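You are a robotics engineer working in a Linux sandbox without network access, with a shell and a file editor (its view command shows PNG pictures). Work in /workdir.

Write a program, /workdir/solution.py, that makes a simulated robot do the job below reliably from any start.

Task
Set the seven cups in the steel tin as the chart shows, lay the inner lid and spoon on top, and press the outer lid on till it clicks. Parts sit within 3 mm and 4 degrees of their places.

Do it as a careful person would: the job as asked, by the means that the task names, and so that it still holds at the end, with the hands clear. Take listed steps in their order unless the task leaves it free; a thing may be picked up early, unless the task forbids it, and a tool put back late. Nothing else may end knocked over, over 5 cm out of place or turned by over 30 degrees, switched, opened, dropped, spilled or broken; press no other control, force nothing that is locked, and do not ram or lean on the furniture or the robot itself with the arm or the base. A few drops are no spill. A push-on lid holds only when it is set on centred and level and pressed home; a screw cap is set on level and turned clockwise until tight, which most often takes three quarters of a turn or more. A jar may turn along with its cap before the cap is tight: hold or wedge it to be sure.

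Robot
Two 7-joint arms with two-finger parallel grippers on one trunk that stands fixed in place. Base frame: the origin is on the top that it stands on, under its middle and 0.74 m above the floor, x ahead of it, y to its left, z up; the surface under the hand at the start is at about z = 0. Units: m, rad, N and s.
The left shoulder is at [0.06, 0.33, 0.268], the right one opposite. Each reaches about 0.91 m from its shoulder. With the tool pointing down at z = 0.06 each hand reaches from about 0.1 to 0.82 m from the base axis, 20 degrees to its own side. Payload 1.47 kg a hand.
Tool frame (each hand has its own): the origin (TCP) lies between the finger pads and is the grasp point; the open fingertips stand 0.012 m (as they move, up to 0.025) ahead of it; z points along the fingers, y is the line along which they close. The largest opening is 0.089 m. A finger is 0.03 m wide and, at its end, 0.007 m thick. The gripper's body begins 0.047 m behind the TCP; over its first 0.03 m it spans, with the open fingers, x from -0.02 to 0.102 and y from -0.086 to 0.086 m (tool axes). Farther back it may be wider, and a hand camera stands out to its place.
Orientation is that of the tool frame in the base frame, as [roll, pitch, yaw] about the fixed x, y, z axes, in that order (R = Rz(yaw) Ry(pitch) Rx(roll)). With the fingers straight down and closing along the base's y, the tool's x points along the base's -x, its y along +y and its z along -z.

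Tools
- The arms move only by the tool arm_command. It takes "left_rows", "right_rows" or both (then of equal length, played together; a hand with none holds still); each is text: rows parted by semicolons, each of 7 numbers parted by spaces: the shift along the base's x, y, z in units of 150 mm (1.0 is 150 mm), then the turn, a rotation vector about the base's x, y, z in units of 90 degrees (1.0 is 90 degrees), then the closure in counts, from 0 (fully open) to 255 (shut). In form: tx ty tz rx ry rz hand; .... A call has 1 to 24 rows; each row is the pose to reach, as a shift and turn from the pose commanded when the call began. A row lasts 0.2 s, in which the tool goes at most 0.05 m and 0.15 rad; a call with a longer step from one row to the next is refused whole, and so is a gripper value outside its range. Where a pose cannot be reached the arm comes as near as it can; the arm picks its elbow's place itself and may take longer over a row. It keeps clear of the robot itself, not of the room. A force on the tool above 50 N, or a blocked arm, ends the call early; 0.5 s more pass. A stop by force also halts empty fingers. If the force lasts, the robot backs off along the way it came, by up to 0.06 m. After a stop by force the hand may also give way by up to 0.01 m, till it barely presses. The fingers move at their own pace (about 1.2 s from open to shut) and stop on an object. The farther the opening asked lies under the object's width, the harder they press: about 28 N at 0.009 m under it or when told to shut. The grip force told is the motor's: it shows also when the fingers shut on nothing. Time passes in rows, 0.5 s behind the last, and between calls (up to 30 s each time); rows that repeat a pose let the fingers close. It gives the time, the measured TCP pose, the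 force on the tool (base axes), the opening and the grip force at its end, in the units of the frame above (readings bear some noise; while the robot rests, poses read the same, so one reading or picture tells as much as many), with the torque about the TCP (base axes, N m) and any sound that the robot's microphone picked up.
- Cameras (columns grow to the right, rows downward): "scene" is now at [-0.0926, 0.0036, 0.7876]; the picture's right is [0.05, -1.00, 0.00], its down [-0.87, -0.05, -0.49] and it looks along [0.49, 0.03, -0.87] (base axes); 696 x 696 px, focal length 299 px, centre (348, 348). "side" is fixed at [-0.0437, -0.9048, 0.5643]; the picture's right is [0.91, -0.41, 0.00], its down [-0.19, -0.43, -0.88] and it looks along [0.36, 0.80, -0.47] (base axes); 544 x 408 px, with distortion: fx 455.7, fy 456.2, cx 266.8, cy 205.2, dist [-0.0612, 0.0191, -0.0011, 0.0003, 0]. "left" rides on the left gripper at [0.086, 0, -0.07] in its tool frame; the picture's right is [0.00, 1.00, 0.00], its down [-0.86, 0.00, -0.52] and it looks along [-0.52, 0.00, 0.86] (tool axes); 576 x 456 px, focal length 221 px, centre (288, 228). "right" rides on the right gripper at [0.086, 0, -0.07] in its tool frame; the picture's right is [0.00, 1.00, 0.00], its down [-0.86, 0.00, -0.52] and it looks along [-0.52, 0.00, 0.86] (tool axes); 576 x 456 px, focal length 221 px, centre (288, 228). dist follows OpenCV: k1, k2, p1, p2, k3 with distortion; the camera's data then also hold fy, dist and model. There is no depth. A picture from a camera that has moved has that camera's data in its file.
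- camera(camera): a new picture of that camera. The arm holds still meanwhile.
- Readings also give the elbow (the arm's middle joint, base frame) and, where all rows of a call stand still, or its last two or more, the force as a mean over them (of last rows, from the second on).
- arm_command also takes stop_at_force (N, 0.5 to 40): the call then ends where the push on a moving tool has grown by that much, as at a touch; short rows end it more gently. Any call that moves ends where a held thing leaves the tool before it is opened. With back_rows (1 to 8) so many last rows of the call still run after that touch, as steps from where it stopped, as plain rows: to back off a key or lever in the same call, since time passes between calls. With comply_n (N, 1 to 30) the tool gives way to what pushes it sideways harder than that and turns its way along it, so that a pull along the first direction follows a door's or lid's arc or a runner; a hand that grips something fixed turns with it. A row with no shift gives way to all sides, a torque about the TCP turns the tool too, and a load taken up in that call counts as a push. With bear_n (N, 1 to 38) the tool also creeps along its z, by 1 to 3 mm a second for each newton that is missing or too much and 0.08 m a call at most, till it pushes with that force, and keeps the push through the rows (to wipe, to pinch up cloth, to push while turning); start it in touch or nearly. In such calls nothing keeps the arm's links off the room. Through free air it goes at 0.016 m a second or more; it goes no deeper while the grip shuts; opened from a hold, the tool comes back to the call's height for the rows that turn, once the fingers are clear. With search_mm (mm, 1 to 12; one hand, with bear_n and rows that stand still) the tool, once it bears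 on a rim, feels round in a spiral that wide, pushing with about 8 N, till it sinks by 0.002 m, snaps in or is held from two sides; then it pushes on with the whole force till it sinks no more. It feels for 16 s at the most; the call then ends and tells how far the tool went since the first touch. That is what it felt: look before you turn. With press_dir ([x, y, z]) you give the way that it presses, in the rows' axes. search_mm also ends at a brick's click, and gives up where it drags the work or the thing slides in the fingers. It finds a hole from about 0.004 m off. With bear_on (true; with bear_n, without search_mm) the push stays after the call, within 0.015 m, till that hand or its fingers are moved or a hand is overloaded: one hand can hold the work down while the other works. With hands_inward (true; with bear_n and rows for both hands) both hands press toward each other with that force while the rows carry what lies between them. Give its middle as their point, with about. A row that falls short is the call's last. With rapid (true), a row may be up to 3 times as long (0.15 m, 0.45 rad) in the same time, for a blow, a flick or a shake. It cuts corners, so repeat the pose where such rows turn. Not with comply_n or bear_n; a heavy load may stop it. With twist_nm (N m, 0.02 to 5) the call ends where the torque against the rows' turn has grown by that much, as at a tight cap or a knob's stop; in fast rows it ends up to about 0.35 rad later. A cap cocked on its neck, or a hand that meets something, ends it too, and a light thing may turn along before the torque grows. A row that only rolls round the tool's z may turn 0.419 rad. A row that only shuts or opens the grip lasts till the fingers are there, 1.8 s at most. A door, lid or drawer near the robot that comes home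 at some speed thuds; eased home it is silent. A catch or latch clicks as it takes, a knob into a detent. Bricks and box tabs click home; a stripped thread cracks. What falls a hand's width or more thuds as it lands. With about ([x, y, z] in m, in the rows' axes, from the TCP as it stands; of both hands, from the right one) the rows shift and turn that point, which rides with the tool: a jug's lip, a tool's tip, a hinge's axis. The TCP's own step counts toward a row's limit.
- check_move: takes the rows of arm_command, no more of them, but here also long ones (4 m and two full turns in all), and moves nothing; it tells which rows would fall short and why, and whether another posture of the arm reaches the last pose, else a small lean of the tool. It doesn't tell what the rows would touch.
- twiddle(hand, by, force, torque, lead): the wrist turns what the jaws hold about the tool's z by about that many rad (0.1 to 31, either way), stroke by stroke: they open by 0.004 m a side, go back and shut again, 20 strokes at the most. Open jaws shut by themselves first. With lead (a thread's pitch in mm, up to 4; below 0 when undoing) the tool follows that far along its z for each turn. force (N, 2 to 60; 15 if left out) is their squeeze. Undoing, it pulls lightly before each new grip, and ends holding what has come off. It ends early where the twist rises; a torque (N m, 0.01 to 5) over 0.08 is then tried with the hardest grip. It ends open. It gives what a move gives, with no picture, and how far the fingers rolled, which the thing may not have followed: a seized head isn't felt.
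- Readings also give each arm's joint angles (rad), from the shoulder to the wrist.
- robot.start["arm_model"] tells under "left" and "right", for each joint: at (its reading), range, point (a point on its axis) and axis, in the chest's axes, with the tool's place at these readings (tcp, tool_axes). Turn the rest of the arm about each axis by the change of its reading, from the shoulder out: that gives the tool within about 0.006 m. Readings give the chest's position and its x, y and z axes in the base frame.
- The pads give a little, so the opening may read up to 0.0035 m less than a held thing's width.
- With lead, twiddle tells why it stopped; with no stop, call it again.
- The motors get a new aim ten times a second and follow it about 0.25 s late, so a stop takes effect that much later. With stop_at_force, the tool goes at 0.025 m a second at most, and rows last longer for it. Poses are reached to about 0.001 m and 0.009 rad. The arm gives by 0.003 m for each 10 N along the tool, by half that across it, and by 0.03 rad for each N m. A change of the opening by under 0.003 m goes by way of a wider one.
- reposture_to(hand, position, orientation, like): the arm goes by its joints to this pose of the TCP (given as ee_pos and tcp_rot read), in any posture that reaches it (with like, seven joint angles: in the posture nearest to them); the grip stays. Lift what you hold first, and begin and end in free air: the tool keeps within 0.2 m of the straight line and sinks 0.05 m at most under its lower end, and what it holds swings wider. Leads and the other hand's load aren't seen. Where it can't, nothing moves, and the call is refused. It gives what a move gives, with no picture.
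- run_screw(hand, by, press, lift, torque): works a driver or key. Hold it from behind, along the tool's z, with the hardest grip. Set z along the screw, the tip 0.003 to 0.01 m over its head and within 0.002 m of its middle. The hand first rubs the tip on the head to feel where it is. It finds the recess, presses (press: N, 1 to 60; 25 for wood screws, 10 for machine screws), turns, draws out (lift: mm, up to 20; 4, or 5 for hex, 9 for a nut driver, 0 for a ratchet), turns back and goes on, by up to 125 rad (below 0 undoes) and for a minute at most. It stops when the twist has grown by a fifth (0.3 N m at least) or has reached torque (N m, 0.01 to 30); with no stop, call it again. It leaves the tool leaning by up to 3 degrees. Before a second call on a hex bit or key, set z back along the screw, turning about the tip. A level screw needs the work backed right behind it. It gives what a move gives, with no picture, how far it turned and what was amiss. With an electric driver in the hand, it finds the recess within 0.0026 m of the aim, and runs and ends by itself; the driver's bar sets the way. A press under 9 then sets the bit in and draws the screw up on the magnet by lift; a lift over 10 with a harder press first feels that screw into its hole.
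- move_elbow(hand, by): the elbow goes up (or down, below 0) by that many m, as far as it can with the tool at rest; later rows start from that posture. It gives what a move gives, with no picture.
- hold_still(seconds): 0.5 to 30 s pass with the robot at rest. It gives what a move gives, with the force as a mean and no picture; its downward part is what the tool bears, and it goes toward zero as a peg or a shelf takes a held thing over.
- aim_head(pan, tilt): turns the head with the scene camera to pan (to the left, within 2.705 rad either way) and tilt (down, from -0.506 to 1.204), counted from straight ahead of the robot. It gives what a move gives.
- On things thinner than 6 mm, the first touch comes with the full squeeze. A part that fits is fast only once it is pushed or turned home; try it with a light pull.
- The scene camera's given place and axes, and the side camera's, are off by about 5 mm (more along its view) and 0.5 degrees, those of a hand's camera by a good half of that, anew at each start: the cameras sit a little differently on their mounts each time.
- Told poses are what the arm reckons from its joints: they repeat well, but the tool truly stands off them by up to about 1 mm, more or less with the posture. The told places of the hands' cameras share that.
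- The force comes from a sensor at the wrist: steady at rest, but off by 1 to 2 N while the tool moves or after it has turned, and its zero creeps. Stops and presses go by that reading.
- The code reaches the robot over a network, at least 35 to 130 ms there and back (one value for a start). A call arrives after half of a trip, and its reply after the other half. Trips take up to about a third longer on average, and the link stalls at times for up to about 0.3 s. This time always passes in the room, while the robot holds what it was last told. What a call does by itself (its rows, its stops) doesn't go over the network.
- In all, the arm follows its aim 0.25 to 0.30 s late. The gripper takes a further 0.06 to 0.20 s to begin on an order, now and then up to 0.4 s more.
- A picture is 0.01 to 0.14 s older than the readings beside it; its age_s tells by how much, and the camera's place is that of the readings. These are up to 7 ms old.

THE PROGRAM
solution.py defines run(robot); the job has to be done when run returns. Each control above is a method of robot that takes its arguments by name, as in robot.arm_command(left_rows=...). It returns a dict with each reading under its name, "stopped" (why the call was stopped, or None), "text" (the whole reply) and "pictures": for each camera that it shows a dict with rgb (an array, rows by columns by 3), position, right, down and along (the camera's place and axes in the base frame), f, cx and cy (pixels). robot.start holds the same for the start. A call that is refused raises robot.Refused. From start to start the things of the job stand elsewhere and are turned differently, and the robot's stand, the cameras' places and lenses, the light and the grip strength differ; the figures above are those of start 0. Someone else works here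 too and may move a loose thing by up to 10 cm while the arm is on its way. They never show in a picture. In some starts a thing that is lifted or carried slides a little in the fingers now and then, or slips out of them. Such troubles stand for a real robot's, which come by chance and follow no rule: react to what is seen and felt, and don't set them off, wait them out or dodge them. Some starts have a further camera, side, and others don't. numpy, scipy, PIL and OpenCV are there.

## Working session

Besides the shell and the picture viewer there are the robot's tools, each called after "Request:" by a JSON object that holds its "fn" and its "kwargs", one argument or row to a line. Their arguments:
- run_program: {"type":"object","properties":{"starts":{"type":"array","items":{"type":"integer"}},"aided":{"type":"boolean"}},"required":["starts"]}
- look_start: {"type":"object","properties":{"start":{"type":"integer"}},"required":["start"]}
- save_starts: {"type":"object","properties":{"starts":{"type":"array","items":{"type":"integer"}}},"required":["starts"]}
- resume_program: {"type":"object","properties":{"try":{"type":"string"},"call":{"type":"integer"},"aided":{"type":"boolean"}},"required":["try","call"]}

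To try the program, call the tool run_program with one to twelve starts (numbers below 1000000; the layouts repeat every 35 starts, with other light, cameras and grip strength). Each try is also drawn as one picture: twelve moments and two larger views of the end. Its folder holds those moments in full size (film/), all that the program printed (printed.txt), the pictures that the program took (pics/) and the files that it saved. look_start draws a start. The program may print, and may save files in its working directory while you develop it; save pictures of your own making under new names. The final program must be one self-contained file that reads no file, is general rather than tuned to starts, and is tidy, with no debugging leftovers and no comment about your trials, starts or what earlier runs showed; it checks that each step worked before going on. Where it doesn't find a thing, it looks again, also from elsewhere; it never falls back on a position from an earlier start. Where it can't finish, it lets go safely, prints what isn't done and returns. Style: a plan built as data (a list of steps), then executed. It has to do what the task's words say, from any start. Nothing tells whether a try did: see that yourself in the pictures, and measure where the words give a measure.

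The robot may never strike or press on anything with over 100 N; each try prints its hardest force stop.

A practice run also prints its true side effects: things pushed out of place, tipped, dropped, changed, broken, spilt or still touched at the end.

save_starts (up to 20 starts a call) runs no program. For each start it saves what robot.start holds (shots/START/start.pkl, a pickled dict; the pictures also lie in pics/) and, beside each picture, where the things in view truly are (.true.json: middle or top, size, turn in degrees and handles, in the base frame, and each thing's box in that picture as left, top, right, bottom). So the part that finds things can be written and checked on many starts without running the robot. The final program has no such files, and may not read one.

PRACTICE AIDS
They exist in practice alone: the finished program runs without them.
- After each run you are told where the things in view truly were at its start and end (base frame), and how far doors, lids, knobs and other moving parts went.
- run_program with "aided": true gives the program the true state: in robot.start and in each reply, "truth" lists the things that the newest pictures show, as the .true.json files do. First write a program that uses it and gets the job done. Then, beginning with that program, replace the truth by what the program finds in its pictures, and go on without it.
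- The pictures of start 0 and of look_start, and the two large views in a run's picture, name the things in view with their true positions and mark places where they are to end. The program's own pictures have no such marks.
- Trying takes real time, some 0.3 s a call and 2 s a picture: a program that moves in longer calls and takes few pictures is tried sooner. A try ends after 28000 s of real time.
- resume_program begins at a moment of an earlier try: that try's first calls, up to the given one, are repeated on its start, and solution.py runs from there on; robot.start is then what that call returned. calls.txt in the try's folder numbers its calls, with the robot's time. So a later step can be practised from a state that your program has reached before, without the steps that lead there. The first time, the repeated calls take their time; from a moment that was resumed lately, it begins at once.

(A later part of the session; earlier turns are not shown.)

Request:
{"fn": "run_program", "kwargs": {
  "starts": [228,229,230,231],
  "aided": true
}}

```text
start 228: the program ran to its end; ended at 506 s after 286 calls; force stops 0; side effects: none; picture: runs/043_start228/film.png
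truly, at the start (base frame, m): steel spice tin middle [0.272, 0.157, 0.032], turned 172.0 degrees; turmeric cup middle [0.349, -0.362, 0.018], turned 66.0 degrees; chili cup middle [0.356, -0.246, 0.018], turned -172.0 degrees; coriander cup middle [0.357, -0.123, 0.018], turned -75.0 degrees; mustard seed cup middle [0.205, -0.307, 0.018], turned 78.0 degrees; cardamom cup middle [0.135, -0.159, 0.018], turned -92.0 degrees; cumin cup middle [0.351, -0.03, 0.018], turned -169.0 degrees; salt cup middle [0.121, -0.056, 0.018], turned -98.0 degrees; inner lid middle [0.316, 0.659, 0.01], turned -38.0 degrees; brass spoon middle [0.441, 0.296, 0.007], turned -6.0 degrees; outer lid middle [0.283, 0.412, 0.018], turned -95.0 degrees; spice chart middle [0.61, -0.155, 0.133], turned -90.0 degrees; leaflet middle [0.608, 0.274, 0.133], turned -90.0 degrees; steelware carton middle [0.63, 0.645, 0.08], turned -88.0 degrees
truly, at the end (base frame, m): steel spice tin middle [0.272, 0.157, 0.032], turned 172.0 degrees; turmeric cup middle [0.349, -0.362, 0.018], turned 66.0 degrees; chili cup middle [0.356, -0.246, 0.018], turned -172.0 degrees; coriander cup middle [0.208, 0.004, 0.018], turned -170.0 degrees; mustard seed cup middle [0.205, -0.307, 0.018], turned 78.0 degrees; cardamom cup middle [0.135, -0.159, 0.018], turned -92.0 degrees; cumin cup middle [0.156, 0.216, 0.028], turned 39.0 degrees; salt cup middle [0.055, -0.111, 0.018], turned -106.0 degrees; inner lid middle [0.316, 0.659, 0.01], turned -38.0 degrees; brass spoon middle [0.441, 0.296, 0.007], turned -6.0 degrees; outer lid middle [0.283, 0.412, 0.018], turned -95.0 degrees

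start 229: the program ran to its end; ended at 490 s after 907 calls; force stops 0; side effects: none; picture: runs/043_start229/film.png
truly, at the start (base frame, m): steel spice tin middle [0.333, 0.121, 0.032], turned -136.0 degrees; turmeric cup middle [0.154, -0.114, 0.018], turned -40.0 degrees; chili cup middle [0.02, 0.183, 0.018], turned 44.0 degrees; coriander cup middle [0.286, -0.054, 0.018], turned -137.0 degrees; mustard seed cup middle [0.149, 0.031, 0.018], turned 117.0 degrees; cardamom cup middle [-0.029, -0.226, 0.018], turned 157.0 degrees; cumin cup middle [0.104, -0.21, 0.018], turned -62.0 degrees; salt cup middle [0.017, -0.117, 0.018], turned -6.0 degrees; inner lid middle [0.75, 0.403, 0.01], turned 46.0 degrees; brass spoon middle [0.563, 0.149, 0.007], turned 57.0 degrees; outer lid middle [0.472, 0.341, 0.018], turned -102.0 degrees; leaflet middle [0.611, -0.034, 0.133], turned -133.0 degrees
truly, at the end (base frame, m): steel spice tin middle [0.333, 0.122, 0.032], turned -136.0 degrees; turmeric cup middle [0.154, -0.114, 0.018], turned -40.0 degrees; chili cup middle [0.504, 0.168, 0.018], turned -131.0 degrees; coriander cup middle [0.286, -0.054, 0.018], turned -137.0 degrees; mustard seed cup middle [0.57, 0.213, 0.018], turned -108.0 degrees; cardamom cup middle [-0.029, -0.226, 0.018], turned 157.0 degrees; cumin cup middle [0.104, -0.21, 0.018], turned -62.0 degrees; salt cup middle [0.184, 0.029, 0.018], turned -29.0 degrees; inner lid middle [0.75, 0.403, 0.01], turned 46.0 degrees; brass spoon middle [0.563, 0.149, 0.007], turned 57.0 degrees; outer lid middle [0.472, 0.341, 0.018], turned -102.0 degrees; spice chart middle [0.309, -0.346, 0.133], turned -134.0 degrees; leaflet middle [0.611, -0.034, 0.133], turned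 -133.0 degrees

start 230: the program ran to its end; ended at 563 s after 545 calls; force stops 0; side effects: none; picture: runs/043_start230/film.png
truly, at the start (base frame, m): steel spice tin middle [0.279, -0.043, 0.032], turned -91.0 degrees; turmeric cup middle [0.409, -0.279, 0.018], turned 149.0 degrees; chili cup middle [0.306, -0.239, 0.018], turned 146.0 degrees; coriander cup middle [0.069, -0.115, 0.018], turned -40.0 degrees; mustard seed cup middle [0.191, -0.259, 0.018], turned 8.0 degrees; cardamom cup middle [0.332, -0.525, 0.018], turned 126.0 degrees; cumin cup middle [0.442, -0.096, 0.018], turned -108.0 degrees; salt cup middle [0.296, -0.36, 0.018], turned 69.0 degrees; inner lid middle [0.383, 0.431, 0.01], turned 146.0 degrees; brass spoon middle [0.461, 0.056, 0.007], turned -99.0 degrees; outer lid middle [0.263, 0.178, 0.018], turned 6.0 degrees; spice chart middle [0.609, -0.325, 0.133], turned -90.0 degrees; leaflet middle [0.613, 0.043, 0.133], turned -91.0 degrees
truly, at the end (base frame, m): steel spice tin middle [0.28, -0.043, 0.032], turned -91.0 degrees; turmeric cup middle [0.395, 0.091, 0.018], turned -65.0 degrees; chili cup middle [0.306, -0.239, 0.018], turned 146.0 degrees; coriander cup middle [0.091, -0.033, 0.018], turned -37.0 degrees; mustard seed cup middle [0.191, -0.259, 0.018], turned 8.0 degrees; cardamom cup middle [0.347, -0.144, 0.018], turned -180.0 degrees; cumin cup middle [0.38, 0.223, 0.018], turned 152.0 degrees; salt cup middle [0.397, -0.201, 0.018], turned -9.0 degrees; inner lid middle [0.383, 0.431, 0.01], turned 146.0 degrees; brass spoon middle [0.461, 0.056, 0.007], turned -99.0 degrees; outer lid middle [0.263, 0.178, 0.018], turned 6.0 degrees; spice chart middle [0.609, -0.325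, 0.133], turned -90.0 degrees; leaflet middle [0.613, 0.043, 0.133], turned -91.0 degrees

start 231: the program ran to its end; ended at 274 s after 183 calls; force stops 0; side effects: none; picture: runs/043_start231/film.png
truly, at the start (base frame, m): steel spice tin middle [0.214, -0.066, 0.032], turned 2.0 degrees; turmeric cup middle [0.435, -0.193, 0.018], turned 77.0 degrees; chili cup middle [0.286, -0.475, 0.018], turned -118.0 degrees; coriander cup middle [0.262, -0.223, 0.018], turned -70.0 degrees; mustard seed cup middle [0.35, -0.226, 0.018], turned -93.0 degrees; cardamom cup middle [0.298, -0.348, 0.018], turned -60.0 degrees; cumin cup middle [0.157, -0.243, 0.018], turned 131.0 degrees; salt cup middle [0.181, -0.367, 0.018], turned 125.0 degrees; inner lid middle [0.374, 0.411, 0.01], turned -174.0 degrees; brass spoon middle [0.413, -0.095, 0.007], turned -141.0 degrees; outer lid middle [0.222, 0.172, 0.018], turned -78.0 degrees; leaflet middle [0.603, 0.062, 0.133], turned -91.0 degrees; orange panel middle [0.28, -0.979, 0.064], turned -90.0 degrees; green panel middle [0.39, -0.979, 0.064], turned -90.0 degrees; spice chart middle [0.56, -0.412, 0.133], turned -101.0 degrees
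truly, at the end (base frame, m): steel spice tin middle [0.214, -0.066, 0.032], turned 2.0 degrees; turmeric cup middle [0.26, -0.101, 0.022], turned 103.0 degrees; chili cup middle [0.343, 0.038, 0.018], turned -11.0 degrees; coriander cup middle [0.259, -0.18, 0.031], turned -134.0 degrees; mustard seed cup middle [0.35, -0.226, 0.018], turned -93.0 degrees; cardamom cup middle [0.298, -0.348, 0.018], turned -60.0 degrees; cumin cup middle [0.157, -0.243, 0.018], turned 131.0 degrees; salt cup middle [0.181, -0.367, 0.018], turned 125.0 degrees; inner lid middle [0.374, 0.411, 0.01], turned -174.0 degrees; brass spoon middle [0.413, -0.095, 0.007], turned -141.0 degrees; outer lid middle [0.222, 0.172, 0.018], turned -78.0 degrees; spice chart middle [0.56, -0.412, 0.133], turned -101.0 degrees; leaflet middle [0.603, 0.062, 0.133], turned -91.0 degrees
```

```bash
cd /workdir/runs; for s in 043_*; do echo == $s; sed -n '/survey/,$p' $s/log.txt | tail -n +2 | grep -v "MOVED\|  no \|measure" | cut -c1-130; done
```

```text
== 043_start228
126 #17 harness the salt does not show where it should
131 #19 DROP salt tilt 0 from tin 345
131 #19 AFTER salt tilt 0 known 1
158 #23 DROP coriander tilt 89 from tin 121
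209 #28 toppled coriander (array([164.6, 213.4]), 150) true ([0.165, 0.212, 0.028], 89)
252 #29 mouth coriander False [-25.4  29.9   1.5] 0.48
262 #29   touch at 13.0 stopped in row 5 (right hand): the force on the to
267 #30 AFTER coriander tilt 0 known 3
297 #34 DROP cumin tilt 89 from tin 130
361 #39 toppled cumin (array([154.6, 214.5]), 150) true ([0.156, 0.216, 0.028], 89)
361 #39 setback no hand can take the cumin where it lies
366 #41 DROP cumin tilt 89 from tin 130
434 #46 toppled cumin (array([154.7, 214.6]), 150) true ([0.156, 0.216, 0.028], 89)
434 #46 setback no hand can take the cumin where it lies
439 #48 DROP cumin tilt 89 from tin 130
505 #53 toppled cumin (array([155.3, 214.6]), 150) true ([0.156, 0.216, 0.028], 89)
505 #53 setback no hand can take the cumin where it lies
505 #53 AFTER cumin tilt 89 known False
== 043_start229
104 #15 skip cumin
170 #19 DROP chili tilt 89 from tin 135
206 #24 toppled chili (array([414.6,  11. ]), 125) true ([0.415, 0.013, 0.028], 89)
220 #25 mouth chili True [-86.  130.   41.1] 0.09
232 #25   touch at 13.5 stopped in row 5 (left hand): the force on the too
237 #26 AFTER chili tilt 0 known 2
265 #30 DROP mustard tilt 89 from tin 134
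302 #35 toppled mustard (array([459.9,  75.2]), 155) true ([0.458, 0.074, 0.028], 89)
318 #36 mouth mustard True [-140.9   48.5    7.6] 0.11
329 #36   touch at 12.9 stopped in row 6 (right hand): the force on the to
334 #37 AFTER mustard tilt 0 known 1
342 #37 skip cardamom
425 #41 DROP salt tilt 89 from tin 114
459 #46 toppled salt (array([230.1,  68. ]), 25) true ([0.23, 0.071, 0.028], 89)
474 #47 mouth salt True [-11.6  32.5   0.1] 0.23
484 #47   touch at 13.3 stopped in row 4 (right hand): the force on the to
490 #48 AFTER salt tilt 180 known False
== 043_start230
144 #19 DROP cardamom tilt 89 from tin 123
187 #24 toppled cardamom (array([ 349.7, -145.6]), 125) true ([0.349, -0.144, 0.028], 89)
206 #26 DROP cardamom tilt 0 from tin 122
206 #26 AFTER cardamom tilt 0 known 2
248 #30 DROP turmeric tilt 89 from tin 116
292 #35 toppled turmeric (array([166.2, -73.5]), 20) true ([0.167, -0.074, 0.028], 89)
307 #36 mouth turmeric True [-25.5  72.  110. ] 0.12
318 #36   touch at 12.9 stopped in row 4 (left hand): the force on the too
323 #37 AFTER turmeric tilt 0 known 1
333 #39 harness the coriander does not show where it should
338 #41 DROP coriander tilt 0 from tin 189
338 #41 AFTER coriander tilt 0 known 1
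338 #41 skip mustard
380 #45 DROP cumin tilt 89 from tin 136
424 #50 toppled cumin (array([186.4,  58. ]), 135) true ([0.186, 0.056, 0.028], 89)
440 #51 mouth cumin True [-52.3  64.5  34.6] 0.08
450 #51   touch at 13.8 stopped in row 4 (right hand): the force on the to
456 #52 AFTER cumin tilt 0 known 3
485 #56 DROP salt tilt 89 from tin 111
528 #61 toppled salt (array([ 200.9, -124.1]), 45) true ([0.201, -0.122, 0.028], 89)
545 #62 mouth salt True [-24.6  32.8   0.8] 0.29
557 #62   touch at 13.5 stopped in row 5 (left hand): the force on the too
563 #63 AFTER salt tilt 180 known 2
== 043_start231
148 #21 DROP turmeric tilt 0 from tin 59
151 #22 AFTER turmeric tilt 0 known 1
179 #26 DROP chili tilt 89 from tin 112
221 #31 toppled chili (array([129. ,   7.1]), 140) true ([0.131, 0.009, 0.028], 89)
235 #32 mouth chili False [-20.4  30.9   1.3] 1.08
245 #32   touch at 11.8 stopped in row 5 (left hand): the force on the too
249 #33 AFTER chili tilt 0 known 1
274 #37 DROP coriander tilt 46 from tin 122
274 #37 AFTER coriander tilt 46 known 6
```

```bash
cd /workdir/dev; wc -l src/*.py; cat src/1_head.py src/2_geom.py
```

```text
  100 src/1_head.py
  229 src/2_geom.py
  454 src/3_vision.py
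  113 src/4_rig.py
  196 src/5_scout.py
  491 src/6_job.py
 1583 total
"""Pack the spice tin: seven cups as the chart shows, inner lid, spoon, outer lid.

Lengths are in metres and angles in radians, in the base frame. A pose of a hand
is (x, y, z, yaw, lean): yaw is the direction in which its camera sticks out, and
a positive lean tips the wrist that way, so that the fingers always close level.
"""
from collections import Counter
from contextlib import suppress
from copy import copy
from dataclasses import dataclass, replace
from itertools import islice, product

import cv2
import numpy as np
from scipy.ndimage import gaussian_filter1d, maximum_filter, maximum_filter1d, median_filter
from scipy.optimize import least_squares, linear_sum_assignment
from scipy.spatial import Delaunay
from scipy.spatial.transform import Rotation


# ---------------------------------------------------------------- the kit

@dataclass(frozen=True)
class Shape:
    radius: float         # of the whole outline
    edge: float           # radius of the circle by which a camera finds it
    rim: float            # height of that circle above the part's foot
    top: float            # height of the whole part
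    width: float = 0.0    # between the fingers
    hold: float = 0.0     # height of the TCP above the foot while it is held


CUP = Shape(radius=0.0285, edge=0.0284, rim=0.0355, top=0.036, width=0.057, hold=0.038)
SPICES = ("turmeric", "chili", "coriander", "mustard", "cardamom", "cumin", "salt")
SHAPES = {
    "tin": Shape(radius=0.0925, edge=0.0915, rim=0.0623, top=0.063),
    "inner lid": Shape(radius=0.0875, edge=0.0878, rim=0.0056, top=0.019, width=0.0215, hold=0.0323),
    "outer lid": Shape(radius=0.097, edge=0.0935, rim=0.0126, top=0.035, width=0.030, hold=0.0394),
    "spoon": Shape(radius=0.0135, edge=0.0135, rim=0.013, top=0.013, width=0.027, hold=0.028),
    **dict.fromkeys(SPICES, CUP),
    "salt": replace(CUP, rim=0.0363),   # against white, only the very top of the rim shows
}
BRIM_HOLD = 0.0496      # a cup that goes in next to others is held by its brim
SPOON_LENGTH = 0.0585   # from the middle of the bowl to the end of the handle
RING = 0.0595           # from the middle of the tin to the middle of an outer cup
BOARD_LEAN = np.radians(30)


@dataclass
class Step:
    action: str                 # the method of Job that does it
    part: str
    offset: tuple = (0, 0)      # the part's place from the tin's middle: up and left on the chart
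    height: float = 0.0         # of its foot in that place
    hold: float = 0.0           # height of the TCP above its foot
    gap: float = 0.004          # how far above that place the first touch may come


@dataclass
class Load:
    """A part in the fingers."""
    part: str
    hold: float                 # height of the TCP above its foot
    grasp: np.ndarray = None    # its foot in the tool frame
    turn: float = 0.0           # from the hand's yaw to the spoon's handle
    lean: float = 0.0           # of the hand, when the part is upright


@dataclass
class Stand:
    """Something that stands at the back: a board, a carton or the wall."""
    foot: np.ndarray      # middle of its front edge on the table
    back: float           # direction from the front to the back
    length: float
    height: float
    lean: float = 0.0


@dataclass
class Move:
    """A way to carry a part. picks and puts list (cost, pose), the best first."""
    hand: str
    hold: float
    picks: list
    puts: list
    spot: np.ndarray = None     # a stop on the table, where the part cannot go straight to its place
    then: "Move" = None         # the move that goes on from there

    @property
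    def cost(self):
        return sum(ways[0][0] for ways in (self.picks, self.puts) if ways) + (self.then.cost + 1 if self.then else 0)


class Setback(Exception):
    """A step has not worked as it should."""


class Blocked(Setback):
    """The arm could not go where it was meant to."""


# ---------------------------------------------------------------- arm geometry

BASES = {"left": np.array([0.06, 0.33]), "right": np.array([0.06, -0.33])}
OTHER = {"left": "right", "right": "left"}
SHOULDER_Z, UPPER_ARM, FOREARM, WRIST_OFFSET, HAND = 0.268, 0.2977, 0.3512, 0.076, 0.247
CAMERA_OUT = 0.086      # from the hand's axis to its camera
WIDE_OPEN = 0.0888
HOVER_Z = 0.14          # of an empty hand on its way
CARRY_Z = 0.079         # of a held part's foot on its way


def wrap(angle):
    return (angle + np.pi) % (2 * np.pi) - np.pi


def unit(angle):
    return np.stack([np.cos(angle), np.sin(angle)], -1)


def lifted(xy, z):
    return np.insert(xy, 2, z, axis=-1)


def tool_axes(poses):
    yaw, lean = poses[..., 3], poses[..., 4]
    c, s, cl, sl = np.cos(yaw), np.sin(yaw), np.cos(lean), np.sin(lean)
    rows = [[c * cl, s, -c * sl], [s * cl, -c, -s * sl], [-sl, 0 * c, -cl]]
    return np.stack([np.stack(row, -1) for row in rows], -2)


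def at_height(poses, z):
    result = poses.copy()
    result[..., 2] = z
    return result


def to_polar(hand, poses):
    """(reach, bearing, z, roll, lean) about the arm's own base."""
    x, y = np.moveaxis(poses[..., :2] - BASES[hand], -1, 0)
    bearing = np.arctan2(y, x)
    roll = wrap(poses[..., 3] - bearing)
    return np.stack([np.hypot(x, y), bearing, poses[..., 2], roll, poses[..., 4]], -1)


def from_polar(hand, polar):
    reach, bearing, z, roll, lean = np.moveaxis(np.asarray(polar, float), -1, 0)
    x, y = np.moveaxis(BASES[hand] + reach[..., None] * unit(bearing), -1, 0)
    return np.stack([x, y, z, bearing + roll, lean], -1)


def line(start, goal, pace):
    """Poses on the straight way to the goal, pace apart at most."""
    change = np.r_[goal[:3] - start[:3], wrap(goal[3:] - start[3:])]
    rows = max(np.linalg.norm(change[:3]) / pace, np.linalg.norm(change[3:]) / 0.1)
    return start + change * np.linspace(0, 1, int(rows) + 2)[1:, None]


def sweep(hand, stations):
    """Poses on the way round the arm's base through these polar stations."""
    legs = []
    for a, b in zip(stations, stations[1:]):
        d = b - a
        rows = max(np.linalg.norm([d[0], d[1] * max(a[0], b[0]), d[2]]) / 0.035,
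                   np.hypot(d[1] + d[3], d[4]) / 0.125)
        legs.append(a + d * np.linspace(0, 1, int(rows) + 2)[1:, None])
    return from_polar(hand, np.vstack(legs))


def wrist_place(hand, poses):
    """Reach, bearing and height of the wrist from the shoulder."""
    wrist = poses[..., :3] - HAND * tool_axes(poses)[..., 2] - np.r_[BASES[hand], SHOULDER_Z]
    x, y, z = np.moveaxis(wrist, -1, 0)
    return np.hypot(x, y), np.arctan2(y, x), z


def in_reach(hand, poses):
    reach, _, z = wrist_place(hand, poses)
    return (reach > 0.222) & (np.hypot(reach - WRIST_OFFSET, z) < 0.637)


def arm_angles(hand, poses):
    """Bearing, upper arm's lean and elbow's bend, with the elbow straight up."""
    reach, bearing, z = wrist_place(hand, poses)
    span = np.clip(np.hypot(reach - WRIST_OFFSET, z), 0.06, 0.648)
    at_shoulder = np.arccos((UPPER_ARM**2 + span**2 - FOREARM**2) / (2 * UPPER_ARM * span))
    bend = np.arccos((span**2 - UPPER_ARM**2 - FOREARM**2) / (2 * UPPER_ARM * FOREARM))
    return bearing, np.arctan2(reach - WRIST_OFFSET, z) - at_shoulder, bend


def easy_posture(hand, pose):
    """Joint angles without any twist in the arm, for an upright hand."""
    bearing, lean, bend = arm_angles(hand, pose)
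    shoulder, elbow = lean - 0.177, bend + 0.4
    sign = -1 if hand == "left" else 1
    return np.array([sign * bearing, shoulder, 0, elbow, 0, np.pi - shoulder - elbow,
                     sign * wrap(bearing - pose[3])])


def hand_balls(opening):
    """Balls (x, y, z, radius) in the tool frame that cover the hand and the wrist."""
    half = opening / 2
    balls = [(0.092, 0, -0.08, 0.024), (0.06, 0, -0.105, 0.012), (-0.045, 0, -0.1, 0.028),
             (0, 0, -0.17, 0.045), (0, 0, -0.24, 0.055)]
    for side in (-1, 1):
        balls += [(x, side * (half + 0.0035), z, 0.005)
                  for x, z in product((-0.011, 0, 0.011), (0.017, 0.003))]
        balls += [(0, side * (half + out), z, radius) for out, z, radius in (
            (0.008, 0.002, 0.007), (0.008, -0.02, 0.013), (0.022, -0.036, 0.012), (0.035, -0.055, 0.013))]
        balls += [(0, side * 0.028, -0.075, 0.032), (0, side * 0.02, -0.12, 0.04)]
    return np.array(balls)


def hand_at(poses, opening):
    """Middles and radii of those balls for a hand at these poses."""
    balls = hand_balls(opening)
    return poses[..., None, :3] + balls[:, :3] @ np.swapaxes(tool_axes(poses), -1, -2), balls[:, 3]


def grip_poses(part, foot, hold, yaws, lean):
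    """Poses that hold an upright part; a leaning hand turns about the ends of its pads."""
    poses = np.array([(*foot, yaw, lean) for yaw in yaws])
    poses[:, 2] += hold - 0.018 + (0 if part in SPICES else 0.014 * abs(np.sin(lean)))
    poses[:, :3] -= 0.018 * tool_axes(poses)[..., 2]
    return poses


def room_for(part):
    return SPOON_LENGTH if part == "spoon" else SHAPES[part].radius


class Table:
    """What is known to stand on the table, and how near a hand comes to it."""

    def __init__(self):
        self.feet = {}          # part -> middle of its foot (the spoon's: of its bowl)
        self.doubts = {}        # part -> how far off that may be
        self.spoon_yaw = 0.0    # from the bowl to the handle
        self.stands = []
        self.used = list(BASES.values())    # all places at which something has stood
        self.shunned = [((0, 0), 0.18), *((base, 0.24) for base in BASES.values())]     # circles to stand nothing in

    def put(self, part, foot, doubt, yaw=None):
        self.feet[part], self.doubts[part] = foot, doubt
        self.used.append(foot[:2])
        if part == "spoon" and yaw is not None:
            self.spoon_yaw = yaw

    def taken(self, part, foot):
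        """Whether another part is known to stand where this one would."""
        return any(np.linalg.norm((foot - there)[:2]) < 0.6 * (SHAPES[part].radius + SHAPES[other].radius)
                   for other, there in self.feet.items() if other != part)

    def drums(self, but):
        """(x, y, inner radius, outer radius, top) of everything that is round."""
        drums = [(0, 0, -1, 0.058, 0.13), (-0.09, 0, -1, 0.06, 0.9)]
        for base in BASES.values():
            drums += [(*base, -1, 0.064, 0.02), (*base, -1, 0.052, 0.33), (*base - (0.075, 0), -1, 0.03, 0.05)]
        for part, (x, y, z) in self.feet.items():
            shape = SHAPES[part]
            if part in but:
                continue
            drums.append((x, y, shape.radius - 0.002 if part == "tin" else -1, shape.radius, z + shape.rim))
            if part == "spoon":
                drums += [(*((x, y) + along * unit(self.spoon_yaw)), -1, 0.009, z + shape.top)
                          for along in (0.02, 0.035, 0.05)]
            elif shape.top > shape.rim:
                drums.append((x, y, -1, shape.width / 2, z + shape.top))
        return drums

    def distance(self, points, but=()):
        xy, z = points[..., :2], points[..., 2]
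        least = np.full(z.shape, np.inf)
        for x, y, inner, outer, top in self.drums(but):
            radius = np.hypot(xy[..., 0] - x, xy[..., 1] - y)
            least = np.minimum(least, np.maximum(np.maximum(radius - outer, inner - radius), z - top))
        for stand in self.stands:
            behind = (xy - stand.foot) @ unit(stand.back)
            beside = np.abs((xy - stand.foot) @ unit(stand.back + np.pi / 2)) - stand.length / 2
            before = z * np.sin(stand.lean) - behind * np.cos(stand.lean)
            least = np.minimum(least, np.maximum(np.maximum(before, beside), z - stand.height))
        return least

    def clearance(self, hand, poses, opening, but=(), load=None):
        """For each pose, the least gap round the hand, the elbow and a load."""
        points, radii = hand_at(poses, opening)
        gap = (self.distance(points, but) - radii).min(-1)
        bearing, lean, _ = arm_angles(hand, poses)
        elbow = np.concatenate([BASES[hand] + UPPER_ARM * np.sin(lean)[..., None] * unit(bearing),
                                SHOULDER_Z + UPPER_ARM * np.cos(lean)[..., None]], -1)
        gap = np.minimum(gap, self.distance(elbow, but) - 0.075)
        if load:
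            ring = lifted(room_for(load.part) * unit(np.arange(16) * np.pi / 8), -load.hold)
            gap = np.minimum(gap, self.distance(poses[..., None, :3] + ring, but).min(-1))
        return gap

    def clear_paths(self, hand, start, goal, opening, load=None):
        """Paths that keep off everything, the shortest first."""
        def gaps(poses):
            return self.clearance(hand, poses, opening, [load.part] if load else [], load)

        def detour(via):
            (reach, _), bearing, lift = via
            place = BASES[hand] + reach * unit(bearing)
            return np.linalg.norm(place - start[:2]) + np.linalg.norm(place - goal[:2]) + 3 * lift

        a, b = to_polar(hand, start), to_polar(hand, goal)
        reaches = ((0.25, 0), (0.33, 0), (0.42, 0), a[[0, 4]], b[[0, 4]])
        ways = [[a, b]]
        for (reach, lean), bearing, lift in sorted(product(reaches, np.arange(-1.5, 1.6, 0.3), (0, 0.08)), key=detour):
            z = max(a[2], b[2]) + lift
            turning = [np.array([reach, bearing, z, end[3], lean]) for end in (a, b)]
            ways.append([a, at_height(a, z), *turning, at_height(b, z), b] if lift else [a, *turning, b])
        needed = min(0.009, gaps(np.array([start, goal])).min() - 0.003)
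        for path in (sweep(hand, way) for way in ways):
            if in_reach(hand, path[2:]).all() and gaps(path).min() > needed:
                yield path

    def free_spots(self, part, near):
        """Places between the things on the table with room for the part, the nearest first."""
        if "tin" not in self.feet:      # it could be anywhere
            return []
        grid = np.array(list(product(np.arange(0, 0.7, 0.025), np.arange(-0.7, 0.7, 0.025), [-0.05])))
        grid = grid[Delaunay(self.used).find_simplex(grid[:, :2]) >= 0]
        for middle, least in [*self.shunned, (self.feet["tin"][:2], 0.1)]:
            grid = grid[np.linalg.norm(grid[:, :2] - middle, axis=1) > least]
        spots = grid[self.distance(grid, [part]) > room_for(part) + 0.025] * [1, 1, 0]
        return sorted(spots, key=lambda spot: np.linalg.norm(spot[:2] - near[:2]))
```

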